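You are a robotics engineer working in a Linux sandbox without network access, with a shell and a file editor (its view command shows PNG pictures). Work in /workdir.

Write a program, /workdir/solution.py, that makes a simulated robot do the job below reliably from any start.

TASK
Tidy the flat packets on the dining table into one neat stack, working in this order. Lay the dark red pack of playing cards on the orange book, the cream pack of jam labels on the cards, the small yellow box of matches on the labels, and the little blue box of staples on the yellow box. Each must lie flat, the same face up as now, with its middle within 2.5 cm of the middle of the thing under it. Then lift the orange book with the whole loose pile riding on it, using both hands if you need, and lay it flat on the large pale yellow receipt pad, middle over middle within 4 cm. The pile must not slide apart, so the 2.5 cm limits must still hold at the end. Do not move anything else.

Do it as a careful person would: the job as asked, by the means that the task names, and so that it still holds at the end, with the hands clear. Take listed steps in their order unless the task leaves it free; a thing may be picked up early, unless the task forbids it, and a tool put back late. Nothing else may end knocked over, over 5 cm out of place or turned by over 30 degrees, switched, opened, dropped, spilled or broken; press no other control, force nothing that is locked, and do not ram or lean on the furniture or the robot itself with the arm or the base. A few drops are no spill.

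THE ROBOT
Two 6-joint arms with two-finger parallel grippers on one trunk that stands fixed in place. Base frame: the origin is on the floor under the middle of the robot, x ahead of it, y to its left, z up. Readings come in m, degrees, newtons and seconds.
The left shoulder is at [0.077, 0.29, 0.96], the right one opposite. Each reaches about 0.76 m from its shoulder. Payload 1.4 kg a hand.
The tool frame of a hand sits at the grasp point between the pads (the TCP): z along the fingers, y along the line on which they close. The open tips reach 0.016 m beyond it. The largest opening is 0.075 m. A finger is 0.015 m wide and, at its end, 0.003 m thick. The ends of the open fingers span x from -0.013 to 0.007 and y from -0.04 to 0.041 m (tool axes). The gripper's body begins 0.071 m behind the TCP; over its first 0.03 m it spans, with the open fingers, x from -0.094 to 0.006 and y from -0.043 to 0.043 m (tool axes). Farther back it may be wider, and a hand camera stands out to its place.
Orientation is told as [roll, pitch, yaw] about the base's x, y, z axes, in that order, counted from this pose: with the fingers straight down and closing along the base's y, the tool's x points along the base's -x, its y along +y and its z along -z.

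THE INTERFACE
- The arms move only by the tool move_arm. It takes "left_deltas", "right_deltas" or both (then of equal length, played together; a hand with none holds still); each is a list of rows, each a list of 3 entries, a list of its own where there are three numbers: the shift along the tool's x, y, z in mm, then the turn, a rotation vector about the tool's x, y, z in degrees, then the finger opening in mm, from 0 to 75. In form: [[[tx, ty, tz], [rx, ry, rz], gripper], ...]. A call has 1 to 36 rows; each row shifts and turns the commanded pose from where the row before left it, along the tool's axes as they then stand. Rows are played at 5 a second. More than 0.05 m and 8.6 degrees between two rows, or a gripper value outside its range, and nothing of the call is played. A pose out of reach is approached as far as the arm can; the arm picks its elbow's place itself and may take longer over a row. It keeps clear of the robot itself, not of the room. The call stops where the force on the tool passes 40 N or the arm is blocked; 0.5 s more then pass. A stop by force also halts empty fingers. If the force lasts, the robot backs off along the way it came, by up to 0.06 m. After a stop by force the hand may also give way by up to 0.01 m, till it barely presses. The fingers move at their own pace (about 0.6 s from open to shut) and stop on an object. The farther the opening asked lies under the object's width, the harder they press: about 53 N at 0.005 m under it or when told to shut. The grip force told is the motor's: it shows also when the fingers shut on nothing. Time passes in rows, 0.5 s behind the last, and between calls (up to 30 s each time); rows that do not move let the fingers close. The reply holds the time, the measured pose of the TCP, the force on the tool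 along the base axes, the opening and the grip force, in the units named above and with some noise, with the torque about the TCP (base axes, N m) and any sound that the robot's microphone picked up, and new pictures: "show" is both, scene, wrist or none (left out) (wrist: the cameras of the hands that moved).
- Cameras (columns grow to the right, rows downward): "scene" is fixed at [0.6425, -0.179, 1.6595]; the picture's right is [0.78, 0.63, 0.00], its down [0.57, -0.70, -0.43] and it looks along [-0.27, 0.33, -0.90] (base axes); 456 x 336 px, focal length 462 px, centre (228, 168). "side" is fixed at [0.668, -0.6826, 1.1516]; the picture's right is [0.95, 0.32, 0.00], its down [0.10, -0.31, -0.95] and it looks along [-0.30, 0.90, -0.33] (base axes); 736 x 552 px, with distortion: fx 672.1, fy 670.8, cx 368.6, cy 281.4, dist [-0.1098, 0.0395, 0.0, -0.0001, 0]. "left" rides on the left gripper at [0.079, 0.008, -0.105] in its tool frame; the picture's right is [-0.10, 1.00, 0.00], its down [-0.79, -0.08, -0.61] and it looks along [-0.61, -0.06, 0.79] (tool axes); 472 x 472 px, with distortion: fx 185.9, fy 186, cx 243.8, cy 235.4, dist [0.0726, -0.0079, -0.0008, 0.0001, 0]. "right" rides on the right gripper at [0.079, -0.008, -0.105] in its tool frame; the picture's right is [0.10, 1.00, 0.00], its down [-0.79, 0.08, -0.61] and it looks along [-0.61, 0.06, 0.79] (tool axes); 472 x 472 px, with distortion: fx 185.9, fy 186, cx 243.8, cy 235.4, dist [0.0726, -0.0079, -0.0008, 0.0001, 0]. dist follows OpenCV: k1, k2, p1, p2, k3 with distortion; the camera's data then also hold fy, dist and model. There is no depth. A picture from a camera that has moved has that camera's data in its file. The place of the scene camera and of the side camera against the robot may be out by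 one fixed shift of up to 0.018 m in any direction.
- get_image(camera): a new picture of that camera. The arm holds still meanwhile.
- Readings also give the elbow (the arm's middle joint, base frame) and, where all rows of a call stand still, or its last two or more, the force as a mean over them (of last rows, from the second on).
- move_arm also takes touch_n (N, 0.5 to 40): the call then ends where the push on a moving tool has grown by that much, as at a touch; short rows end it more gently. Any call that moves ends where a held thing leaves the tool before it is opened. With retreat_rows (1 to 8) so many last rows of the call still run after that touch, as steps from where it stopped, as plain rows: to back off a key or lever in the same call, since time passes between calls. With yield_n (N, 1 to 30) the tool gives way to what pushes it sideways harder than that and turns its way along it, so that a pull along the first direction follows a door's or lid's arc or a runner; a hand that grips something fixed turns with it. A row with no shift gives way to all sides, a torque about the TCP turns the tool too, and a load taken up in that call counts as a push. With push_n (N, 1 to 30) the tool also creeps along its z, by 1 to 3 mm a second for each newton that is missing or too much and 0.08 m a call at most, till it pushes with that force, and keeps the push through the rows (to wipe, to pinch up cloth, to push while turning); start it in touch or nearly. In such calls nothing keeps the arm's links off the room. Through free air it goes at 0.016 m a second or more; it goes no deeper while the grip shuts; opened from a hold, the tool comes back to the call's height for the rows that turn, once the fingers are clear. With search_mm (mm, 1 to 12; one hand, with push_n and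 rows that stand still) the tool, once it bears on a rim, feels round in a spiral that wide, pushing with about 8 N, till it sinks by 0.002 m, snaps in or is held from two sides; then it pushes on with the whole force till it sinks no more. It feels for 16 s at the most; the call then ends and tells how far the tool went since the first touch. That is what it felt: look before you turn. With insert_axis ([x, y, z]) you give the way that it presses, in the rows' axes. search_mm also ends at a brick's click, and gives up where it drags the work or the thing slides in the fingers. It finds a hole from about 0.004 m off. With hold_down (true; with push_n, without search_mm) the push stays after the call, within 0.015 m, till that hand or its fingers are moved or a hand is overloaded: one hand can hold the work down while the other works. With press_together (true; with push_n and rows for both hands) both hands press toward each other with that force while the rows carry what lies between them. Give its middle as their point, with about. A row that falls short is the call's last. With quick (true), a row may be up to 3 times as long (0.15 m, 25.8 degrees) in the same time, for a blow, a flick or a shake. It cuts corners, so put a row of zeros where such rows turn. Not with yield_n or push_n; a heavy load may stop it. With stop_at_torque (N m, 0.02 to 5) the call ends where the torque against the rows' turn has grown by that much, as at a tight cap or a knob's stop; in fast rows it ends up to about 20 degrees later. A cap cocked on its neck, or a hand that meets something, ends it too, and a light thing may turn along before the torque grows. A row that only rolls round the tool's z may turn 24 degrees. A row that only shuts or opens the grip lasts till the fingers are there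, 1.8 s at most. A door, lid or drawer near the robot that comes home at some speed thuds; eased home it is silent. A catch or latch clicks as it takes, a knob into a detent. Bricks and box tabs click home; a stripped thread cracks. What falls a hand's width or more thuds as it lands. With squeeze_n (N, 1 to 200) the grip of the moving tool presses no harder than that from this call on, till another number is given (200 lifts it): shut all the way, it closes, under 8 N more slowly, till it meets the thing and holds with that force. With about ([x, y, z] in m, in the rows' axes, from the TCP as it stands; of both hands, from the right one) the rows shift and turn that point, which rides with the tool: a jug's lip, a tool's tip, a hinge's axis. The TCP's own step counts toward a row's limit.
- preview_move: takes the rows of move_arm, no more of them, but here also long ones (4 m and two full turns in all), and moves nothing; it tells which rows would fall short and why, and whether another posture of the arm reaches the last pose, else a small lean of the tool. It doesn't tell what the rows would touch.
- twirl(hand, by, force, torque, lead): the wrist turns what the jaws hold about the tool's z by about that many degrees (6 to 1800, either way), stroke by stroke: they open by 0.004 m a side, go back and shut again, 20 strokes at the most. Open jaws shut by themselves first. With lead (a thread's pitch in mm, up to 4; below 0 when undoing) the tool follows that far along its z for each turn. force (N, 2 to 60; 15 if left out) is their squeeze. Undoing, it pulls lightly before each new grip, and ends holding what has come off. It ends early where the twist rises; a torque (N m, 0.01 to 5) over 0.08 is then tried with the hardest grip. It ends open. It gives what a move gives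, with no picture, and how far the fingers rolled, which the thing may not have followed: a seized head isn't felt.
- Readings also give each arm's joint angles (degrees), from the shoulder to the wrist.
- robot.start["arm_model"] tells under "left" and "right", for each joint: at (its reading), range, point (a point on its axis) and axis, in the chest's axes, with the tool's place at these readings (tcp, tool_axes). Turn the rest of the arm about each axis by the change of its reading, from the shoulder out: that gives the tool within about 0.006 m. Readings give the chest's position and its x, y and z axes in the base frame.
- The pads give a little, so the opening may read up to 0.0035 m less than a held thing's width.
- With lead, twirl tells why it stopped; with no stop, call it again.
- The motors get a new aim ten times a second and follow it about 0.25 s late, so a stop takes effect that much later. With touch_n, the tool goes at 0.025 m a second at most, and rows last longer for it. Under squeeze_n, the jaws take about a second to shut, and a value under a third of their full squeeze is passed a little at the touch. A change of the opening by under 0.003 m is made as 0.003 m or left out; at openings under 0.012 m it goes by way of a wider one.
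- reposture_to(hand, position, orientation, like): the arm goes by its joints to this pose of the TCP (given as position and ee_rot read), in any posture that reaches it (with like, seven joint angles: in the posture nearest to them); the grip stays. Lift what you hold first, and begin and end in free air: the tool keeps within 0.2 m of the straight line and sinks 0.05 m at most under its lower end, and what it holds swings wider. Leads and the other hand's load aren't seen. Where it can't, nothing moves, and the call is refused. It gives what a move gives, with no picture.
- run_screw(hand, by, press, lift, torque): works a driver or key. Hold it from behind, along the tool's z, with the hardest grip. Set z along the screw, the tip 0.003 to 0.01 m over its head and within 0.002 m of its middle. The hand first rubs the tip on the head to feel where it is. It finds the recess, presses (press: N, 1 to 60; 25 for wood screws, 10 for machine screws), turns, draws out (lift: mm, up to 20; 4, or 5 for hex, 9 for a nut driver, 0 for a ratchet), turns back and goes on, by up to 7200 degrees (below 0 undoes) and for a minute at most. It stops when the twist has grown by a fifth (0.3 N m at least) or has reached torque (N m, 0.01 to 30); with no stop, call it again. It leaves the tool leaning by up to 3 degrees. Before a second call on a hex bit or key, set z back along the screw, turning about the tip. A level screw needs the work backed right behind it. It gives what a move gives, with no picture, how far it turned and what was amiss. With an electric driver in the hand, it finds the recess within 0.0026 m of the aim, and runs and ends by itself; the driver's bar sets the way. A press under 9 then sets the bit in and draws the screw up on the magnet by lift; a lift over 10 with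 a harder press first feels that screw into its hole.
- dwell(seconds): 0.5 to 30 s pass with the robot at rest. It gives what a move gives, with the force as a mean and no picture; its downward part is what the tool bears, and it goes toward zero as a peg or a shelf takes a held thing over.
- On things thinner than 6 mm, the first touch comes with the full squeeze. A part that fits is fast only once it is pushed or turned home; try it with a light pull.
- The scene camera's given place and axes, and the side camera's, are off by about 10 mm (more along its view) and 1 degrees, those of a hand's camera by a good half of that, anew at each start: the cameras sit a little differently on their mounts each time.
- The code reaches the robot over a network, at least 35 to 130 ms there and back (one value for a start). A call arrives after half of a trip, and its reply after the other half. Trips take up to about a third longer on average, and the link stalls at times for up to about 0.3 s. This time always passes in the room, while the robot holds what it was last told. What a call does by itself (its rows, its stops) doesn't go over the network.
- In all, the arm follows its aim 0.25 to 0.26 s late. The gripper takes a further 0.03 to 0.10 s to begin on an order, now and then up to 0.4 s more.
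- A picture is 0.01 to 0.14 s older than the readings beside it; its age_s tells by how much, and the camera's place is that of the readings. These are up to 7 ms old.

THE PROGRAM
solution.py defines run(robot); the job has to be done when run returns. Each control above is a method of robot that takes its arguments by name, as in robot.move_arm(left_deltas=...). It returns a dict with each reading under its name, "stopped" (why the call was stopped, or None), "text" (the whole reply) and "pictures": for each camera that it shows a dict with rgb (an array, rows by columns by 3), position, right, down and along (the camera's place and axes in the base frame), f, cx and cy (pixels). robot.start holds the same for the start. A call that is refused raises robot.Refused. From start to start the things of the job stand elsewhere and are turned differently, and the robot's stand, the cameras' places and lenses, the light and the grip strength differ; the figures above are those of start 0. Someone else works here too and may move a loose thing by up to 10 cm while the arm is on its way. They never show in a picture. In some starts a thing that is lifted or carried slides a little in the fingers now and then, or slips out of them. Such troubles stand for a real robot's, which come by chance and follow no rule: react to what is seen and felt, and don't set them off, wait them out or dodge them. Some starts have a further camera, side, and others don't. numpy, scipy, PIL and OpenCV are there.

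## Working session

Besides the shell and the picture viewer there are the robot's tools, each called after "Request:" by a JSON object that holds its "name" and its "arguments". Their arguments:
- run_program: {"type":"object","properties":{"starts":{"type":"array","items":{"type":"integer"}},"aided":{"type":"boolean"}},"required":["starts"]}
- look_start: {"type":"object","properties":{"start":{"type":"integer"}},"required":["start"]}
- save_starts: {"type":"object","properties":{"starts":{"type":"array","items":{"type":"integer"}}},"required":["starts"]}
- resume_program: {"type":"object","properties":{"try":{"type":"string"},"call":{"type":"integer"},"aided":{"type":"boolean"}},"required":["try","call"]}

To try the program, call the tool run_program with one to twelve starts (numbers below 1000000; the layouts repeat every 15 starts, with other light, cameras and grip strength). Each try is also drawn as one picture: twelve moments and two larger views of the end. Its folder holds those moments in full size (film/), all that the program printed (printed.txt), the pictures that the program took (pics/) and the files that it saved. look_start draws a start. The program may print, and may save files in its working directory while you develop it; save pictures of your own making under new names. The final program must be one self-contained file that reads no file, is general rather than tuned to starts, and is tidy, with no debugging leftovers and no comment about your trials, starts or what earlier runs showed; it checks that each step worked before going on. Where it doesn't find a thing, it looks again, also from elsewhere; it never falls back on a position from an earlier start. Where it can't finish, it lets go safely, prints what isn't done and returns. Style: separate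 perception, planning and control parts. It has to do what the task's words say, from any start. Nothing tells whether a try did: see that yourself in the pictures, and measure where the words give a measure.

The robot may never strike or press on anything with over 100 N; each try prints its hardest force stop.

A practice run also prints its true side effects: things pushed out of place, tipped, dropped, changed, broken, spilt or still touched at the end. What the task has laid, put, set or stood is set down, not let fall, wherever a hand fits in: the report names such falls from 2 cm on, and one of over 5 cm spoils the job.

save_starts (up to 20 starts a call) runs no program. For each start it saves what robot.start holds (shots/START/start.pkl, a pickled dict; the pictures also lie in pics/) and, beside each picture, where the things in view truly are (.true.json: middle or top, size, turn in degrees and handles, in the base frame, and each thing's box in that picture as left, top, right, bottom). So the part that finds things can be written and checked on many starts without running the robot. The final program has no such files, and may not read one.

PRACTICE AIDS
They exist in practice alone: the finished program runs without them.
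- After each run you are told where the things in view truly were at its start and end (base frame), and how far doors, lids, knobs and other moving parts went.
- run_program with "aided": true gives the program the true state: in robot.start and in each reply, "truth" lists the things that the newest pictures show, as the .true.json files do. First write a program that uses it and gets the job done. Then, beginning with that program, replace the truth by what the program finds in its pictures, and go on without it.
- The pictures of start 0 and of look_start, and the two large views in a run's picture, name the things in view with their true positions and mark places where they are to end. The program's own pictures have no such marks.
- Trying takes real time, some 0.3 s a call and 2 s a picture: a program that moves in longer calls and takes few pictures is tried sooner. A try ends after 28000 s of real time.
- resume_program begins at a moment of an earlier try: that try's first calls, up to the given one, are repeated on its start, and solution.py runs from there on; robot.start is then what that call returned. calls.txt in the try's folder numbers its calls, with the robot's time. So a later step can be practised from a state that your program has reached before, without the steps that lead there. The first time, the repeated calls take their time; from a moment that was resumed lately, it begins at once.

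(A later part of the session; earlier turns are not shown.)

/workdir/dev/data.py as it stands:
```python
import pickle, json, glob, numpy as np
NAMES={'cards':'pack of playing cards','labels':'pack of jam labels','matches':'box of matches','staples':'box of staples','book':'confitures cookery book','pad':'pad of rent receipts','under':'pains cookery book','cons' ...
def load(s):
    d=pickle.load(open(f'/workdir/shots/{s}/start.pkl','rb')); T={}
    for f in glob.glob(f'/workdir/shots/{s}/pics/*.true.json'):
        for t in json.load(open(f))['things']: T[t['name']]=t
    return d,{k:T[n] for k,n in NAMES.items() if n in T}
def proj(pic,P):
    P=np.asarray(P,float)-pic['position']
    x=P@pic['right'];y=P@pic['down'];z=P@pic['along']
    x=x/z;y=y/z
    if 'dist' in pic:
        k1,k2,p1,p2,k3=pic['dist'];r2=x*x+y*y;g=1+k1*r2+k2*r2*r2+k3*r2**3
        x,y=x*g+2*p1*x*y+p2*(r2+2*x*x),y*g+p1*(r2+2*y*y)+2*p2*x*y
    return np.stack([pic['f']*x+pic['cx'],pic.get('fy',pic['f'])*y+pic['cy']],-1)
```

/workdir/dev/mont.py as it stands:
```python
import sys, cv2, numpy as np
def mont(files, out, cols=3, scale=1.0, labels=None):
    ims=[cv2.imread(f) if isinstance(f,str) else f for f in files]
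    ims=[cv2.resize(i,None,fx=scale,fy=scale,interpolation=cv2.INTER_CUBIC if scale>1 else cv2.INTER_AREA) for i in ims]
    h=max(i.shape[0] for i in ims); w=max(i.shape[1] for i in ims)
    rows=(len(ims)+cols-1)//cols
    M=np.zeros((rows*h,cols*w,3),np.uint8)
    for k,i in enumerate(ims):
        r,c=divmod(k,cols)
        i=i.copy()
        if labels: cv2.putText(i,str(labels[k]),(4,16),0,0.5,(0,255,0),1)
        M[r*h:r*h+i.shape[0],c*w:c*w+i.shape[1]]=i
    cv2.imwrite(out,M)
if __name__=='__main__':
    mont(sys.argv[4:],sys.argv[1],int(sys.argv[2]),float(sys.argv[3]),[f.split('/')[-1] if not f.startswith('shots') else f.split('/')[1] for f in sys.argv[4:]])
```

```bash
cd /workdir/runs; cut -c1-400 011_start16/log.txt; echo; cut -c1-400 011_start22/log.txt
```

```text
[18] scene book [ 0.57  -0.089  0.808] 0 [0 1]; pad [0.643 0.13  0.829] -90 [3 0]; cream [0.637 0.128 0.803] 0 [-3 -2]; binder [0.637 0.152 0.766] 0 ; lower [ 0.566 -0.06   0.77 ] -0 [-4  0]; laptop [ 0.622 -0.498  0.765] -3 ; cards [0.361 0.282 0.758] -90 [1 0]; labels [ 0.449 -0.196  0.754] 10 [ 3 -1]; matches [0.418 0.092 0.76 ] 0 [1 0]; staples [ 0.401 -0.001  0.758] 43 [2 0];
[19] pick pack of playing cards left lean 40.0 width 0.06
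[23]   sight l cards q 1.91 seen 1.00 [0.358 0.279 0.755] yaw -90 tilt 0.0 err [-2.2 -3.3 -3. ] truetilt 0
[23]   gauge [2.874 3.212 2.959]
[23]   glance l labels q 1.15 seen 0.60 [ 0.45  -0.205  0.753] yaw 13 tilt 0.0 err [ 3.9 -9.7 -0.6] truetilt 0
[23]   glance l matches q 1.19 seen 0.96 [0.419 0.089 0.761] yaw 0 tilt 0.0 err [ 1.7 -3.5  0.9] truetilt 0
[23]   glance l staples q 0.79 seen 1.00 [ 0.401 -0.013  0.756] yaw 42 tilt 0.0 err [  2.5 -11.7  -0.9] truetilt 0
[26]   sight l cards q 1.49 seen 1.00 [0.36  0.282 0.76 ] yaw -90 tilt 0.0 err [0.4 0.3 1.7] truetilt 0
[26]   gauge [ 0.284 -0.4   -1.678]
[26]   glance l matches q 1.06 seen 0.65 [0.42  0.111 0.754] yaw 0 tilt 0.0 err [ 2.9 19.4 -5.6] truetilt 0
[26]   glance l staples q 0.82 seen 1.00 [ 0.402 -0.008  0.757] yaw 43 tilt 0.0 err [ 3.  -6.7  0.5] truetilt 0
[41] lay pack of playing cards on orange book [ 0.57  -0.089  0.834] -29.835
[45]   held l cards q 1.75 seen 0.72 [ 0.574 -0.08   0.876] yaw -30 tilt 2.6 err [11.4 -3.   3.5] truetilt 3
[45]   in hand [ 0.942 -0.204 -0.705] 0.2876 0.0597
[45]   sight l book q 2.00 seen 0.56 [ 0.577 -0.091  0.813] yaw -0 tilt 0.0 err [ 7.4 -1.2  5.4] truetilt 90
[45]   gauge [-7.678  2.276 -5.41 ]
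[50]   held l cards q 1.72 seen 0.72 [ 0.57  -0.089  0.847] yaw -30 tilt 0.7 err [ 1.6 -0.2 -1.7] truetilt 1
[50]   in hand [ 0.102 -0.104 -0.078] 0.1515 0.0597
[60]   sight l cards q 2.17 seen 1.00 [ 0.576 -0.094  0.831] yaw -30 tilt 0.0 err [ 8.4 -3.8 -2.7] truetilt 0
[61] pick pack of jam labels right lean 25.0 width 0.06
[66]   sight r labels q 2.12 seen 1.00 [ 0.444 -0.192  0.751] yaw 10 tilt 0.0 err [-1.6  2.6 -2.7] truetilt 0
[66]   gauge [ 4.124 -3.707  2.657]
[69]   sight r labels q 2.16 seen 1.00 [ 0.446 -0.196  0.753] yaw 10 tilt 0.0 err [ 0.2 -1.3 -1.1] truetilt 0
[69]   gauge [2.389 0.196 1.099]
[83] lay pack of jam labels on pack of playing cards [ 0.576 -0.094  0.846] -29.5946
[86] Setback: a move was stopped in row 3 (right hand): the force on the tool passed its limit at 40 N (the readings are from after the stop); the commanded pose is now the measured one.
[86] lay pack of jam labels on None [ 0.571 -0.245  0.754] 45.0
[89]   held r labels q 1.84 seen 0.78 [ 0.567 -0.243  0.847] yaw 45 tilt 4.1 err [ 5.5 -0.8 -1.6] truetilt 4
[89]   in hand [ 1.782  2.38  -1.65 ] 3.7767 0.0587
[92]   held r labels q 2.02 seen 0.78 [ 0.568 -0.245  0.767] yaw 45 tilt 0.9 err [ 4.5 -1.3 -1.9] truetilt 1
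[92]   in hand [-0.276 -0.322  0.244] 0.5119 0.0587
[101]   sight r labels q 2.18 seen 1.00 [ 0.57  -0.244  0.753] yaw 45 tilt 0.0 err [ 4.2 -0.  -0.7] truetilt 0
[119] scene book [ 0.571 -0.088  0.808] 0 [0 2]; pad [0.643 0.132 0.829] -90 [3 2]; cream [0.638 0.131 0.803] 0 [-2  1]; binder [0.637 0.155 0.766] 0 ; lower [ 0.573 -0.06   0.77 ] -0 [3 0]; laptop [ 0.626 -0.501  0.765] -3 ; matches [0.42  0.095 0.76 ] 1 [3 3]; staples [ 0.402 -0.     0.758] 42 [3 1]; cards [ 0.578 -0.092  0.834] -29 [ 8 -2]; labels [ 0.575 -0.244  0.754] 45 [9 0];
[119] pick pack of jam labels right lean 25.0 width 0.06
[123]   sight r labels q 2.22 seen 1.00 [ 0.57  -0.245  0.752] yaw 45 tilt 0.0 err [ 4.3 -0.6 -1.8] truetilt 0
[123]   gauge [5.085 0.516 1.778]
[126]   sight r labels q 2.12 seen 1.00 [ 0.574 -0.245  0.754] yaw 45 tilt 0.0 err [ 8.1 -0.6 -0.4] truetilt 0
[126]   gauge [1.245 0.577 0.413]
[139] lay pack of jam labels on pack of playing cards [ 0.578 -0.092  0.846] -28.5723
[141] Setback: a move was stopped in row 31 (right hand): the force on the tool passed its limit at 40 N (the readings are from after the stop); the commanded pose is now the measured one.
[141] lay pack of jam labels on None [ 0.556 -0.245  0.754] 60.0
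[145]   held r labels q 2.03 seen 0.75 [ 0.559 -0.242  0.86 ] yaw 60 tilt 2.4 err [ 7.9  1.6 -0.1] truetilt 2
[145]   in hand [ 0.1    1.082 -0.58 ] 0.4968 0.0591
[148]   held r labels q 2.07 seen 0.75 [ 0.555 -0.244  0.77 ] yaw 60 tilt 1.2 err [ 7.2  0.  -0.4] truetilt 1
[148]   in hand [-0.113 -0.262  0.168] 0.3284 0.0591
[159]   sight r labels q 2.22 seen 1.00 [ 0.554 -0.244  0.755] yaw 59 tilt 0.0 err [7.3 0.3 1.1] truetilt 0
[177] scene book [ 0.573 -0.089  0.808] 0 [2 1]; pad [0.645 0.131 0.829] -90 [5 1]; cream [0.64  0.129 0.803] 0 [ 0 -1]; binder [0.638 0.154 0.766] 0 ; lower [ 0.572 -0.06   0.77 ] -1 [2 0]; laptop [ 0.626 -0.5    0.765] -3 ; matches [0.42  0.094 0.76 ] 0 [3 2]; staples [ 0.403 -0.     0.758] 43 [4 1]; cards [ 0.579 -0.093  0.834] -29 [ 9 -3]; labels [ 0.554 -0.244  0.754] 60 [7 0];
[177] pick pack of jam labels right lean 25.0 width 0.06
[181]   sight r labels q 2.23 seen 1.00 [ 0.554 -0.244  0.754] yaw 59 tilt 0.0 err [ 7.4 -0.  -0.2] truetilt 0
[181]   gauge [-0.484  0.295  0.221]
[181]   glance r matches q 1.43 seen 0.68 [0.42  0.1   0.758] yaw 0 tilt 0.0 err [ 2.8  7.9 -1.8] truetilt 0
[181]   glance r staples q 1.45 seen 1.00 [0.403 0.004 0.756] yaw 42 tilt 0.0 err [ 3.8  4.7 -0.6] truetilt 0
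[184]   sight r labels q 2.13 seen 1.00 [ 0.554 -0.244  0.754] yaw 59 tilt 0.0 err [ 6.5 -0.3 -0.4] truetilt 0
[184]   gauge [0.445 0.533 0.406]
[184]   glance r staples q 1.36 seen 1.00 [0.402 0.002 0.758] yaw 39 tilt 0.0 err [3.5 3.  0.7] truetilt 0
[197] lay pack of jam labels on pack of playing cards [ 0.579 -0.093  0.846] -29.3415
[199] Setback: a move was stopped in row 36 (right hand): the force on the tool passed its limit at 40 N (the readings are from after the stop); the commanded pose is now the measured one.
[199] lay pack of jam labels on None [ 0.556 -0.245  0.754] 0.0
[202]   held r labels q 2.06 seen 0.78 [ 0.555 -0.244  0.848] yaw -1 tilt 0.8 err [ 8.6 -1.3 -0.5] truetilt 1
[202]   in hand [ 0.355  0.494 -0.207] 0.3868 0.0587
[205]   held r labels q 1.93 seen 0.78 [ 0.556 -0.244  0.77 ] yaw -0 tilt 0.5 err [ 7.1 -1.5 -1.2] truetilt 1
[205]   in hand [ 0.056 -0.066 -0.107] 0.1184 0.0587
[216]   sight r labels q 2.18 seen 1.00 [ 0.555 -0.245  0.755] yaw -0 tilt 0.0 err [ 7.2 -1.   0.5] truetilt 0
[234] scene book [ 0.573 -0.088  0.808] 0 [2 2]; pad [0.645 0.131 0.829] -90 [5 1]; cream [0.64  0.13  0.803] -0 [0 0]; binder [0.638 0.155 0.766] 0 ; lower [ 0.573 -0.06   0.77 ] -0 [3 0]; laptop [ 0.626 -0.497  0.765] -3 ; matches [0.421 0.095 0.76 ] 0 [4 3]; staples [0.403 0.001 0.758] 42 [4 2]; cards [ 0.579 -0.092  0.834] -29 [ 9 -2]; labels [ 0.565 -0.248  0.754] 2 [17 -4];
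[234] pick pack of jam labels right lean 25.0 width 0.06
[238]   sight r labels q 2.05 seen 1.00 [ 0.555 -0.245  0.754] yaw -0 tilt 0.0 err [ 6.5 -1.   0.5] truetilt 0
[238]   gauge [10.697 -2.862 -0.462]
[242]   sight r labels q 2.10 seen 1.00 [ 0.563 -0.245  0.753] yaw -0 tilt 0.0 err [14.8 -1.5 -1.1] truetilt 0
[242]   gauge [ 2.361 -2.438  1.111]
[255] lay pack of jam labels on pack of playing cards [ 0.579 -0.092  0.846] -28.9789
[258]   held r labels q 2.17 seen 0.75 [ 0.571 -0.091  0.909] yaw -29 tilt 0.3 err [15.5  2.3  2.1] truetilt 1
[258]   in hand [ 0.787  0.067 -0.476] 0.4283 0.0587
[258]   sight r cards q 2.06 seen 0.62 [ 0.583 -0.088  0.837] yaw -29 tilt 0.0 err [13.3  2.4  3.4] truetilt 0
[258]   gauge [-4.238 -4.726 -3.385]
[263]   held r labels q 2.28 seen 0.75 [ 0.581 -0.091  0.874] yaw -28 tilt 1.3 err [ 9.9 -4.8 -2. ] truetilt 1
[263]   in hand [-0.039  0.037  0.005] 0.2469 0.0587
[272] Setback: a move was stopped in row 3 (right hand): the force on the tool passed its limit at 40 N (the readings are from after the stop); the commanded pose is now the measured one.

[18] scene book [ 0.572 -0.038  0.808] 0 [2 2]; pad [0.646 0.183 0.829] -90 [6 3]; cream [0.641 0.183 0.803] 0 [1 3]; binder [0.641 0.207 0.766] -0 ; lower [ 0.578 -0.008  0.77 ] -0 [8 2]; laptop [ 0.627 -0.447  0.765] -3 ; cards [0.359 0.356 0.758] -90 [3 4]; labels [ 0.459 -0.176  0.754] -0 [7 0]; matches [0.411 0.209 0.76 ] 35 [5 3]; staples [0.356 0.008 0.758] -69 [5 1];
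[19] pick pack of playing cards left lean 35.0 width 0.06
[24]   sight l cards q 1.91 seen 1.00 [0.357 0.355 0.755] yaw -90 tilt 0.0 err [ 1.1  3.  -3.4] truetilt 0
[24]   gauge [1.795 0.634 3.395]
[27]   sight l cards q 1.77 seen 1.00 [0.359 0.355 0.759] yaw -90 tilt 0.0 err [3.  3.5 0.8] truetilt 0
[27]   gauge [-0.038  0.147 -0.763]
[39] lay pack of playing cards on orange book [ 0.572 -0.038  0.834] 165.0443
[41]   held l cards q 1.87 seen 0.81 [ 0.578 -0.032  0.877] yaw 165 tilt 1.9 err [8.6 2.4 2.3] truetilt 2
[41]   in hand [ 1.449 -0.459 -8.09 ] 1.8963 0.0594
[41]   sight l book q 2.05 seen 0.42 [ 0.576 -0.037  0.811] yaw 0 tilt 0.0 err [6.  2.8 2.7] truetilt 90
[41]   gauge [-3.798 -0.483 -2.709]
[43]   held l cards q 1.98 seen 0.81 [ 0.572 -0.037  0.849] yaw 164 tilt 0.5 err [ 5.3  0.7 -0.8] truetilt 1
[43]   in hand [ 0.099 -0.02  -0.086] 0.1836 0.0594
[57]   sight l cards q 2.13 seen 1.00 [ 0.572 -0.037  0.833] yaw 165 tilt 0.0 err [ 5.3  3.3 -1. ] truetilt 0
[58] pick pack of jam labels right lean 30.0 width 0.06
[62]   sight r labels q 2.40 seen 1.00 [ 0.453 -0.174  0.753] yaw 0 tilt 0.0 err [ 1.   2.3 -0.9] truetilt 0
[62]   gauge [ 5.483 -2.278  0.872]
[65]   sight r labels q 2.19 seen 1.00 [ 0.456 -0.175  0.755] yaw 0 tilt 0.0 err [3.7 0.5 0.7] truetilt 0
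[65]   gauge [ 2.859 -0.475 -0.664]
[80] lay pack of jam labels on pack of playing cards [ 0.572 -0.037  0.846] -15.1771
[82]   held r labels q 2.29 seen 0.83 [ 0.574 -0.038  0.896] yaw -15 tilt 3.6 err [13.3  1.   3.7] truetilt 3
[82]   in hand [ 3.198 -0.448 -5.878] 3.2592 0.0588
[82]   sight r cards q 2.16 seen 0.60 [ 0.58  -0.038  0.837] yaw 165 tilt 0.0 err [12.8  1.5  3.2] truetilt 0
[82]   gauge [-7.562  1.777 -3.164]
[83] Setback: a move was stopped in row 5 (right hand): the held thing left the tool; the commanded pose is now the measured one.
[120] scene book [ 0.572 -0.038  0.808] 0 [2 2]; pad [0.647 0.183 0.829] -90 [7 3]; cream [0.641 0.183 0.803] 0 [1 3]; binder [0.642 0.211 0.766] 0 ; lower [ 0.576 -0.007  0.77 ] -0 [6 3]; laptop [ 0.628 -0.45   0.765] -3 ; matches [0.41  0.208 0.76 ] 35 [4 2]; staples [0.355 0.007 0.758] -69 [4 0]; labels [ 0.577 -0.036  0.83 ] -15 [8 1]; cards [ 0.566 -0.035  0.834] -15 [-1  5];
[120] pick pack of playing cards right lean 30.0 width 0.06
[124]   sight r cards q 1.51 seen 1.00 [ 0.576 -0.031  0.846] yaw -15 tilt 0.0 err [ 8.7  8.5 12.2] truetilt 0
[124]   gauge [ -9.841  -3.335 -12.156]
[130]   sight r cards q 1.20 seen 1.00 [ 0.557 -0.036  0.833] yaw -15 tilt 0.0 err [-9.7  4.3 -1.4] truetilt 0
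[130] Setback: the pack of playing cards is not where it was.
[171] scene book [ 0.568 -0.041  0.808] 0 [-2 -1]; pad [0.644 0.182 0.829] -90 [4 2]; cream [0.641 0.182 0.803] 0 [1 2]; binder [0.636 0.206 0.766] -0 ; lower [ 0.57  -0.008  0.77 ] -1 [0 2]; laptop [ 0.621 -0.448  0.765] -3 ; matches [0.406 0.208 0.76 ] 35 [0 2]; staples [0.35  0.006 0.758] -69 [-1 -1]; labels [ 0.573 -0.038  0.83 ] -16 [ 4 -1]; cards [ 0.354 -0.253  0.758] -90 [-213 -213];
[171] pick pack of jam labels right lean 35.0 width 0.06
[175]   sight r labels q 2.41 seen 1.00 [ 0.567 -0.04   0.835] yaw -15 tilt 0.0 err [ -2.   -2.9 -10.7] truetilt 0
[175]   gauge [ 6.391  1.788 -5.256]
[178]   sight r labels q 2.43 seen 1.00 [ 0.57 -0.04  0.83] yaw -15 tilt 0.0 err [  1.3  -3.2 -15.6] truetilt 0
[178]   gauge [ 3.159  2.119 -0.423]
[192] lay pack of jam labels on None [ 0.569 -0.193  0.754] 30.0
[195]   held r labels q 1.90 seen 0.73 [ 0.563 -0.194  0.844] yaw 29 tilt 0.2 err [ -0.8  -3.1 -12.6] truetilt 1
[195]   in hand [-2.514 -0.871  0.194] 0.5359 0.0596
[198]   held r labels q 1.85 seen 0.73 [ 0.568 -0.194  0.77 ] yaw 29 tilt 0.5 err [ -2.9  -2.5 -12.8] truetilt 1
[198]   in hand [ 0.194 -0.094 -0.021] 0.3015 0.0596
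[205]   sight r labels q 2.20 seen 1.00 [ 0.571 -0.191  0.757] yaw 30 tilt 0.0 err [  0.4  -1.2 -13. ] truetilt 0
[205] pick pack of playing cards right lean 25.0 width 0.06
[209]   sight r cards q 1.62 seen 0.86 [ 0.366 -0.287  0.765] yaw -90 tilt 0.0 err [-204.   -96.5    7.2] truetilt 0
[209]   gauge [-12.01   34.19   -7.193]
[209]   glance r matches q 0.97 seen 1.00 [0.394 0.201 0.753] yaw 35 tilt 0.0 err [-11.9  -5.2  -6.7] truetilt 0
[209]   glance r staples q 1.36 seen 1.00 [0.337 0.043 0.737] yaw -68 tilt 0.0 err [-14.5  36.4 -20.2] truetilt 0
[215]   sight r cards q 1.30 seen 1.00 [ 0.355 -0.26   0.748] yaw -90 tilt 0.0 err [-215.4  -68.6   -9.6] truetilt 0
[215]   gauge [-0.662  6.321  9.562]
[215]   glance r matches q 1.03 seen 1.00 [0.393 0.228 0.755] yaw 38 tilt 0.0 err [-13.3  22.1  -5.2] truetilt 0
[215]   glance r staples q 1.00 seen 1.00 [0.338 0.002 0.759] yaw -76 tilt 0.0 err [-12.7  -5.    1.6] truetilt 0
[228] Setback: the fingers did not close on the pack of playing cards.
[248] scene book [ 0.56  -0.009  0.808] -0 [-10  31]; pad [0.641 0.194 0.829] -90 [ 1 14]; cream [0.64  0.183 0.803] -0 [0 3]; binder [0.639 0.206 0.766] -0 ; lower [ 0.57  -0.008  0.77 ] -1 [0 2]; laptop [ 0.613 -0.42   0.765] -3 ; matches [0.409 0.208 0.76 ] 35 [3 2]; staples [0.349 0.02  0.758] -69 [-2 13]; cards [ 0.35  -0.229  0.758] -90 [-220  -38]; labels [ 0.569 -0.159  0.754] 31 [-2 31];
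[248] pick pack of playing cards right lean 25.0 width 0.06
[253]   sight r cards q 1.45 seen 1.00 [ 0.354 -0.249  0.768] yaw -90 tilt 0.0 err [-215.7  -58.1   10.1] truetilt 0
[253]   gauge [ -4.411  19.735 -10.104]
[253]   glance r labels q 2.07 seen 0.93 [ 0.557 -0.13   0.747] yaw 31 tilt 0.0 err [-14.5  60.2 -22.5] truetilt 0
[253]   glance r matches q 1.06 seen 1.00 [0.389 0.229 0.752] yaw 37 tilt 0.0 err [-17.5  23.2  -7.7] truetilt 0
[253]   glance r staples q 1.37 seen 1.00 [0.332 0.065 0.737] yaw -68 tilt 0.0 err [-18.9  58.4 -19.5] truetilt 0
[257]   sight r cards q 1.29 seen 1.00 [ 0.35  -0.234  0.748] yaw -90 tilt 0.0 err [-219.8  -43.4  -10.1] truetilt 0
[257]   gauge [-0.32   5.046 10.067]
[257]   glance r labels q 1.99 seen 0.66 [ 0.559 -0.122  0.757] yaw 30 tilt 0.0 err [-12.3  68.4 -12.8] truetilt 0
[257]   glance r matches q 0.97 seen 1.00 [0.39  0.232 0.76 ] yaw 39 tilt 0.0 err [-16.5  25.7  -0. ] truetilt 0
[257]   glance r staples q 1.01 seen 1.00 [0.333 0.028 0.759] yaw -75 tilt 0.0 err [-17.6  20.9   2.3] truetilt 0
[268] Setback: the fingers did not close on the pack of playing cards.
```

```bash
cd /workdir/runs; cut -c1-420 011_start5/log.txt | grep -v carry; cd ../dev; cat > fs.py <<'E'
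from lib import *
rec=pickle.load(open(f'../runs/{sys.argv[1]}/rec.pkl','rb'))
for i in map(int,sys.argv[2:]):
  for j in (i-1,i):
    n,k,o=rec[j]
    s='right' if k.get('right_deltas') else 'left'; rows=k[s+'_deltas']
    print(j,s,len(rows),o[s+'_position'],o[s+'_ee_rot'],'F',o[s+'_ft_force'],'M',o[s+'_moment'],'J',o[s+'_joint angles'],o['stopped'] and o['stopped'][:40])
  print('   rows',np.array([r[0] for r in rows]).round(1)[:3].tolist(),np.array([r[1] for r in rows]).round(1)[:3].tolist())
E
OMP_NUM_THREADS=1 python3 fs.py 011_start16 86 141 199 272;OMP_NUM_THREADS=1 python3 fs.py 011_start3 271
```

```text
[18] scene book [ 0.569 -0.037  0.808] -0 [-1  3]; pad [0.644 0.183 0.829] 90 [4 3]; cream [0.64  0.182 0.803] 0 [0 2]; binder [0.628 0.206 0.766] 0 ; lower [ 0.574 -0.009  0.77 ] -0 [4 1]; laptop [ 0.627 -0.454  0.765] -3 ; cards [0.417 0.265 0.758] 90 [3 4]; labels [ 0.393 -0.081  0.754] -90 [1 0]; matches [0.399 0.112 0.76 ] 42 [2 0]; staples [0.384 0.019 0.758] 50 [2 1];
[19] pick pack of playing cards left lean 40.0 width 0.06
[23]   sight l cards q 1.90 seen 1.00 [0.416 0.257 0.755] yaw 90 tilt 0.0 err [ 1.6 -4.3 -2.5] truetilt 0
[23]   gauge [0.951 8.61  2.507]
[23]   glance l labels q 1.28 seen 1.00 [ 0.395 -0.081  0.754] yaw -90 tilt 0.0 err [ 2.6 -0.5  0.4] truetilt 0
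[23]   glance l matches q 1.39 seen 1.00 [0.399 0.11  0.759] yaw 40 tilt 0.0 err [ 2.2 -2.4 -0.6] truetilt 0
[23]   glance l staples q 0.86 seen 1.00 [0.383 0.015 0.757] yaw 51 tilt 0.0 err [ 1.4 -2.8  0.2] truetilt 0
[27]   sight l cards q 1.59 seen 1.00 [0.417 0.265 0.758] yaw 90 tilt 0.0 err [3.2 4.1 0.5] truetilt 0
[27]   gauge [-0.741  0.141 -0.451]
[27]   glance l labels q 0.86 seen 0.78 [ 0.395 -0.071  0.758] yaw -86 tilt 0.0 err [ 3.2 10.   3.6] truetilt 0
[27]   glance l matches q 1.29 seen 1.00 [0.4   0.11  0.761] yaw 40 tilt 0.0 err [ 2.7 -2.5  0.6] truetilt 0
[27]   glance l staples q 0.91 seen 1.00 [0.394 0.022 0.756] yaw 43 tilt 0.0 err [12.1  4.1 -0.5] truetilt 0
[39] lay pack of playing cards on orange book [ 0.569 -0.037  0.834] 164.9685
[44]   held l cards q 1.85 seen 0.67 [ 0.569 -0.034  0.891] yaw 165 tilt 0.7 err [14.6 -1.8  5.3] truetilt 1
[44]   in hand [-2.454  0.381  1.193] 0.2879 0.0598
[44]   sight l book q 2.17 seen 0.58 [ 0.581 -0.04   0.813] yaw -0 tilt 0.0 err [11.4 -0.5  5.1] truetilt 90
[44]   gauge [-12.44    3.428  -5.106]
[49]   held l cards q 1.78 seen 0.67 [ 0.562 -0.031  0.832] yaw 166 tilt 0.8 err [ 0.7  7.2 -1.8] truetilt 0
[49]   in hand [-0.247  0.472  0.631] 2.0531 0.0598
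[55]   sight l cards q 2.26 seen 1.00 [ 0.565 -0.034  0.83 ] yaw 165 tilt 0.0 err [ 3.9  4.3 -3.9] truetilt 0
[57] pick pack of jam labels right lean 35.0 width 0.06
[61]   sight r labels q 1.61 seen 1.00 [ 0.391 -0.075  0.753] yaw -90 tilt 0.0 err [-1.1  5.8 -1.3] truetilt 0
[61]   gauge [ 2.254 -5.825  1.271]
[61]   glance r matches q 1.12 seen 1.00 [0.398 0.117 0.759] yaw 41 tilt 0.0 err [ 0.6  5.1 -1. ] truetilt 0
[61]   glance r staples q 1.31 seen 1.00 [0.382 0.023 0.755] yaw 50 tilt 0.0 err [ 0.1  5.4 -1.9] truetilt 0
[64]   sight r labels q 1.24 seen 0.98 [ 0.374 -0.104  0.762] yaw -89 tilt 0.0 err [-22.3  38.6   7.8] truetilt 0
[64] Setback: the pack of jam labels is not where it was.
[85] scene book [ 0.567 -0.035  0.808] -0 [-3  5]; pad [0.641 0.185 0.829] 90 [1 5]; cream [0.635 0.185 0.803] 0 [-5  5]; binder [0.634 0.211 0.766] -0 ; lower [ 0.565 -0.002  0.77 ] -0 [-5  8]; laptop [ 0.625 -0.453  0.765] -3 ; labels [ 0.397 -0.145  0.754] 89 [ 1 -2]; matches [0.395 0.117 0.76 ] 42 [-2  5]; staples [0.382 0.021 0.758] 50 [0 3]; cards [ 0.566 -0.037  0.834] 165 [5 1];
[85] pick pack of jam labels right lean 35.0 width 0.06
[89]   sight r labels q 2.11 seen 1.00 [ 0.399 -0.146  0.753] yaw 89 tilt 0.0 err [ 2.8 -3.1 -0.6] truetilt 0
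[89]   gauge [-2.061  1.104  0.621]
[89]   glance r matches q 1.13 seen 1.00 [0.397 0.119 0.758] yaw 41 tilt 0.0 err [ 0.1  6.9 -2. ] truetilt 0
[89]   glance r staples q 1.35 seen 1.00 [0.382 0.02  0.756] yaw 52 tilt 0.0 err [ 0.4  2.2 -0.6] truetilt 0
[92]   sight r labels q 1.65 seen 1.00 [ 0.397 -0.143  0.754] yaw 89 tilt 0.0 err [ 1.   0.3 -0.4] truetilt 0
[92]   gauge [-0.354 -2.387  0.397]
[92]   glance r matches q 0.89 seen 1.00 [0.397 0.121 0.759] yaw 40 tilt 0.0 err [ 0.2  8.8 -1.3] truetilt 0
[92]   glance r staples q 1.42 seen 1.00 [0.382 0.018 0.758] yaw 53 tilt 0.0 err [ 0.1 -0.2  0.6] truetilt 0
[105] Setback: a move was stopped in row 5 (right hand): the held thing left the tool; the commanded pose is now the measured one.
[123] scene book [ 0.567 -0.035  0.808] -0 [-3  5]; pad [0.641 0.185 0.829] 90 [1 5]; cream [0.636 0.183 0.803] 1 [-4  3]; binder [0.635 0.213 0.766] 0 ; lower [ 0.566 -0.002  0.77 ] -1 [-4  8]; laptop [ 0.623 -0.454  0.765] -3 ; matches [0.395 0.118 0.76 ] 42 [-2  6]; staples [0.382 0.02  0.758] 50 [0 2]; cards [ 0.567 -0.039  0.834] 165 [ 6 -1]; labels [ 0.391 -0.143  0.754] 89 [ 0 -1];
[123] pick pack of jam labels right lean 35.0 width 0.06
[127]   sight r labels q 1.66 seen 1.00 [ 0.392 -0.145  0.755] yaw 89 tilt 0.0 err [ 1.  -3.3  0.8] truetilt 0
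[127]   gauge [-1.423  2.165 -0.806]
[127]   glance r matches q 1.08 seen 1.00 [0.396 0.12  0.757] yaw 41 tilt 0.0 err [-1.1  8.  -2.8] truetilt 0
[127]   glance r staples q 1.19 seen 1.00 [0.381 0.02  0.756] yaw 52 tilt 0.0 err [-0.7  2.2 -0.8] truetilt 0
[131]   sight r labels q 1.61 seen 1.00 [ 0.391 -0.141  0.754] yaw 89 tilt 0.0 err [-0.1  0.8 -0.4] truetilt 0
[131]   gauge [-0.331 -1.888  0.352]
[131]   glance r matches q 0.93 seen 1.00 [0.397 0.122 0.759] yaw 41 tilt 0.0 err [-0.1  9.8 -1. ] truetilt 0
[131]   glance r staples q 1.38 seen 1.00 [0.382 0.018 0.758] yaw 53 tilt 0.0 err [-0.3 -0.   0.9] truetilt 0
[144] lay pack of jam labels on pack of playing cards [ 0.567 -0.039  0.846] -14.5964
[148]   held r labels q 2.01 seen 0.71 [ 0.57  -0.04   0.902] yaw -15 tilt 0.5 err [ 1.7 -2.3  4. ] truetilt 1
[148]   in hand [ 2.411 -0.625 -0.119] 0.3419 0.0589
[148]   sight r cards q 2.28 seen 1.00 [ 0.562 -0.04   0.837] yaw 165 tilt 0.0 err [ 1.2 -1.9  2.5] truetilt 0
[148]   gauge [ 4.421  1.302 -2.528]
[151]   held r labels q 2.01 seen 0.71 [ 0.566 -0.038  0.861] yaw -14 tilt 0.7 err [ 5.3 -1.5  1.8] truetilt 1
[151]   in hand [ 0.348 -0.046 -0.177] 0.1199 0.0589
[165]   sight r labels q 2.18 seen 1.00 [ 0.559 -0.036  0.848] yaw -15 tilt 0.0 err [-3.2  0.1  1.9] truetilt 0
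[165] pick box of matches right lean 35.0 width 0.05
[169]   sight r matches q 1.73 seen 1.00 [0.4   0.114 0.764] yaw 42 tilt 0.0 err [3. 2. 4.] truetilt 0
[169]   gauge [-5.427  3.924 -4.047]
[172]   sight r matches q 1.77 seen 1.00 [0.397 0.116 0.76 ] yaw 42 tilt 0.0 err [-0.3  4.2  0.2] truetilt 0
[172]   gauge [-2.194  1.695 -0.228]
[172]   glance r staples q 2.16 seen 0.65 [0.382 0.023 0.755] yaw 51 tilt 0.0 err [-0.2  4.5 -1.7] truetilt 0
[186] lay box of matches on pack of jam labels [ 0.559 -0.036  0.86 ] -14.8077
[188]   held r matches q 1.92 seen 0.67 [ 0.559 -0.036  0.914] yaw -15 tilt 2.2 err [ 1.2 -2.7  1.6] truetilt 2
[188]   in hand [-1.466  0.033 -4.012] 2.4073 0.0484
[188]   sight r labels q 2.18 seen 0.98 [ 0.556 -0.037  0.848] yaw -15 tilt 0.0 err [-6.1 -1.   2.1] truetilt 0
[188]   gauge [ 2.968  1.046 -2.083]
[192]   held r matches q 2.11 seen 0.67 [ 0.56  -0.037  0.877] yaw -15 tilt 1.0 err [ 4.4 -1.7 -0.4] truetilt 1
[192]   in hand [ 1.679  0.059 -0.445] 0.6013 0.0484
[206]   sight r matches q 2.22 seen 1.00 [ 0.56  -0.035  0.859] yaw -14 tilt 0.0 err [ 5.1 -1.  -1.4] truetilt 0
[206] pick box of staples right lean 35.0 width 0.035
[210]   sight r staples q 2.03 seen 1.00 [0.384 0.022 0.758] yaw 51 tilt 0.0 err [2.2 3.8 1.5] truetilt 0
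[210]   gauge [-2.324  0.733 -0.976]
[213]   sight r staples q 1.81 seen 1.00 [0.383 0.022 0.758] yaw 51 tilt 0.0 err [1.3 3.7 1.4] truetilt 0
[213]   gauge [-1.424  0.804 -0.935]
[226] lay box of staples on box of matches [ 0.56  -0.035  0.878] -14.1557
[229]   held r staples q 1.77 seen 0.56 [ 0.557 -0.033  0.937] yaw -14 tilt 0.4 err [ 2.  -3.   1.2] truetilt 1
[229]   in hand [-2.292  0.043  0.974] 1.6356 0.0347
[229]   sight r matches q 1.76 seen 1.00 [ 0.559 -0.037  0.86 ] yaw -14 tilt 0.0 err [ 3.7 -2.5 -0.4] truetilt 0
[229]   gauge [1.357 1.557 0.355]
[232]   held r staples q 1.70 seen 0.51 [ 0.561 -0.036  0.891] yaw -14 tilt 0.8 err [ 2.7 -1.8  1.4] truetilt 0
[232]   in hand [0.059 0.484 0.052] 1.192 0.0347
[244]   sight r staples q 2.15 seen 1.00 [ 0.563 -0.034  0.878] yaw -14 tilt 0.0 err [2.8 0.7 0.8] truetilt 0
[249]   sight l book q 1.93 seen 0.86 [ 0.567 -0.034  0.808] yaw 0 tilt 0.0 err [-3.4  6.4 -0.3] truetilt 90
[249]   gauge [ 0.445 -1.447  0.301]
[249]   sight l pad q 2.09 seen 1.00 [0.639 0.185 0.83 ] yaw 90 tilt 0.0 err [-1.2  5.1  1.1] truetilt 0
[249]   glance l cream q 1.92 seen 0.58 [0.637 0.185 0.805] yaw 0 tilt 0.0 err [-2.6  4.7  2.5] truetilt 90
[249]   glance l matches q 1.80 seen 0.70 [ 0.557 -0.031  0.858] yaw -15 tilt 0.0 err [ 1.6  2.6 -1.7] truetilt 0
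[249]   glance l staples q 1.95 seen 1.00 [ 0.561 -0.032  0.875] yaw -14 tilt 0.0 err [ 0.9  3.1 -1.7] truetilt 0
[249] scene book [ 0.567 -0.035  0.808] 0 [-3  5]; pad [0.639 0.185 0.829] 90 [-1  5]; cream [0.637 0.185 0.803] 0 [-3  5]; binder [0.635 0.213 0.766] 0 ; lower [ 0.566 -0.002  0.77 ] -1 [-4  8]; laptop [ 0.623 -0.454  0.765] -3 ; cards [ 0.567 -0.039  0.834] 165 [ 6 -1]; labels [ 0.559 -0.036  0.846] -15 [-3  0]; matches [ 0.557 -0.031  0.86 ] -15 [2 3]; staples [ 0.561 -0.032  0.878] -14 [1 3];
[249] book plan rooms 1.9536 8.6452 headings [75.0, -62.0] yaw 0.0 offset [-0.022 -0.006  0.024]
[255]   sight l book q 1.62 seen 0.62 [ 0.574 -0.034  0.807] yaw 1 tilt 0.0 err [ 4.3  5.5 -1. ] truetilt 90
[255]   gauge [-7.335 -0.618  1.044]
[261]   sight r book q 1.65 seen 0.61 [ 0.568 -0.042  0.807] yaw -1 tilt 0.0 err [-2.2 -2.  -1.2] truetilt 90
[261]   gauge [-0.829  6.915  1.178]
[263]   sight r book q 1.56 seen 0.76 [ 0.569 -0.027  0.81 ] yaw 1 tilt 0.0 err [-0.5 13.5  1.9] truetilt 90
[263]   gauge [-2.499 -8.574 -1.892]
[284]   watch l book q 1.36 seen 0.80 [ 0.565 -0.033  0.818] yaw 2 tilt 1.5 err [-0.7  1.8 -0.1] truetilt 89
[284]   watch [-0.953  0.855 -3.534] [-1.483  0.277  2.166] believed [-0.397 -0.035  0.651]
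[287]   watch l book q 1.62 seen 0.94 [ 0.566 -0.027  0.86 ] yaw -0 tilt 1.9 err [-6.8  9.2  1.7] truetilt 90
[287]   watch [-8.274  7.556  1.609] [ 1.571  1.086 -0.021] believed [-0.439 -0.203  0.973]
[290]   watch l book q 1.60 seen 1.00 [ 0.59  -0.039  0.892] yaw 1 tilt 0.8 err [-3.6  3.4  1.3] truetilt 89
[290]   watch [ 3.383 -3.201 -0.7  ] [-0.268  0.717  1.067] believed [ 0.571  1.352 -0.048]
[292]   watch l book q 1.60 seen 1.00 [ 0.59  -0.041  0.893] yaw 1 tilt 0.7 err [-3.9  1.4  1.9] truetilt 89
[292]   watch [-0.368 -1.996  0.551] [-0.368  0.552  1.318] believed [-0.268  0.717  1.067]
[298]   watch l book q 1.67 seen 0.79 [ 0.59  -0.04   0.897] yaw 1 tilt 0.6 err [-4.6  2.7  3.8] truetilt 89
[298]   watch [-0.503  0.584  2.424] [-0.601 -0.151  0.563] believed [-0.359  0.277  1.277]
[299]   watch r book q 1.48 seen 0.82 [ 0.593 -0.047  0.895] yaw 4 tilt 0.6 err [-1.8 -3.7  1.6] truetilt 89
[299]   watch [ 2.583 -7.618 -1.654] [-0.273  0.517  3.559] believed [-0.611  0.169  0.738]
[306]   watch l book q 1.67 seen 0.79 [0.62  0.184 0.893] yaw -3 tilt 1.4 err [-0.3  7.2  1.8] truetilt 89
[306]   watch [ 1.434  7.056 -0.573] [-0.749  1.162 -2.876] believed [-0.137  1.218  0.295]
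[307]   watch r book q 1.44 seen 0.82 [0.622 0.179 0.894] yaw 0 tilt 0.9 err [1.6 2.4 2.6] truetilt 89
[307]   watch [-1.68  -6.121  1.923] [-0.673  0.557  0.139] believed [-1.2    1.065 -2.985]
[340]   sight l book q 1.79 seen 0.84 [0.61  0.184 0.853] yaw -3 tilt 0.0 err [-3.   5.9  0.3] truetilt 90
[340]   glance l matches q 1.59 seen 0.58 [0.602 0.192 0.904] yaw -17 tilt 0.0 err [ 2.9  7.4 -1.3] truetilt 0
[340]   glance l staples q 1.94 seen 0.89 [0.606 0.191 0.921] yaw -17 tilt 0.0 err [ 3.   6.3 -1.8] truetilt 0
[340] scene book [0.61  0.184 0.853] -3 [-3  6]; pad [0.639 0.185 0.829] 90 [-1  5]; cream [0.637 0.185 0.803] 0 [-3  5]; binder [0.635 0.213 0.766] 0 ; lower [ 0.566 -0.002  0.77 ] -1 [-4  8]; laptop [ 0.623 -0.454  0.765] -3 ; cards [0.609 0.18  0.879] 161 [ 5 -1]; labels [0.602 0.184 0.891] -19 [-4  1]; matches [0.6   0.188 0.905] -19 [1 3]; staples [0.606 0.191 0.923] -17 [3 6];
85 right 32 [0.585, -0.0777, 0.9364] [9.7, -30.9, -34.9] F [-20.6, -11.4, -9.2] M [0.32, -0.57, 0.07] J [25.6, 61.5, 0.0, 23.7, 69.8, 110.9, 53.1] None
86 right 3 [0.5793, -0.081, 0.9016] [5.6, -28.9, -33.2] F [12.0, 5.8, -0.8] M [0.01, -0.1, -0.01] J [25.6, 63.3, 0.0, 27.0, 68.9, 111.2, 53.4] stopped in row 3 (right hand): the force
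   rows [[5.6, -4.3, 2.3], [5.6, -4.3, 2.3], [5.5, -4.4, 2.3]] [[1.4, 0.9, -0.2], [1.4, 0.9, -0.2], [1.4, 0.8, -0.2]]
140 right 2 [0.5586, -0.2457, 0.8873] [-2.0, -27.1, 44.1] F [-0.7, -0.3, -2.9] M [-0.02, -0.07, 0.0] J [4.0, 40.5, 0.0, 71.7, 45.2, 74.5, -36.5] None
141 right 31 [0.57, -0.0825, 0.9023] [4.1, -26.9, -31.3] F [0.0, 0.3, -3.5] M [0.03, -0.07, -0.01] J [25.5, 63.2, 0.0, 26.6, 71.2, 109.8, 52.5] stopped in row 31 (right hand): the forc
   rows [[-3.7, 3.0, 0.8], [-3.7, 3.2, 0.7], [-3.6, 3.5, 0.6]] [[0.6, 0.7, 2.3], [0.6, 0.7, 2.3], [0.6, 0.7, 2.3]]
198 right 2 [0.5454, -0.2471, 0.8942] [-3.8, -27.6, 58.9] F [-0.1, 0.7, -2.8] M [-0.06, -0.06, 0.0] J [3.3, 38.1, 0.0, 74.1, 48.2, 69.9, -51.2] None
199 right 36 [0.5737, -0.0825, 0.9152] [6.2, -28.1, -33.8] F [7.1, 3.5, 0.8] M [0.0, -0.02, 0.02] J [25.4, 61.4, 0.0, 27.6, 70.3, 110.3, 53.9] stopped in row 36 (right hand): the forc
   rows [[-3.4, 1.1, 0.8], [-3.4, 1.3, 0.7], [-3.5, 1.6, 0.7]] [[0.5, 0.8, 2.4], [0.5, 0.8, 2.4], [0.6, 0.8, 2.4]]
271 right 5 [0.5707, -0.0765, 0.9133] [6.1, -29.3, -34.0] F [-10.1, -5.1, -3.3] M [0.06, -0.06, -0.02] J [26.5, 59.3, 0.0, 32.3, 67.4, 111.8, 54.8] None
272 right 3 [0.5722, -0.0762, 0.9119] [5.7, -29.1, -33.8] F [10.6, 5.1, 1.6] M [-0.04, 0.08, -0.04] J [26.5, 61.9, 0.0, 27.5, 70.0, 111.8, 54.8] stopped in row 3 (right hand): the force
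   rows [[-3.4, 0.5, -6.6], [-3.4, 0.6, -6.5], [-3.4, 0.6, -6.5]] [[-0.3, -0.2, 0.1], [-0.3, -0.2, 0.1], [-0.3, -0.2, 0.1]]
270 right 1 [0.5624, -0.0885, 0.9346] [0.6, -24.5, 0.9] F [-25.6, -11.7, -11.1] M [0.0, -0.03, 0.02] J [23.9, 61.0, 0.0, 23.2, 72.8, 98.7, 21.0] None
271 right 2 [0.5601, -0.0898, 0.9292] [0.1, -23.5, 1.3] F [2.6, 0.9, -0.2] M [-0.01, 0.0, 0.05] J [23.8, 61.8, 0.0, 22.8, 73.6, 98.8, 20.9] stopped in row 2 (right hand): the force
   rows [[-3.4, 0.1, -6.9], [-3.2, 0.1, -7.0]] [[-0.2, -0.6, 0.0], [-0.2, -0.6, 0.0]]
```

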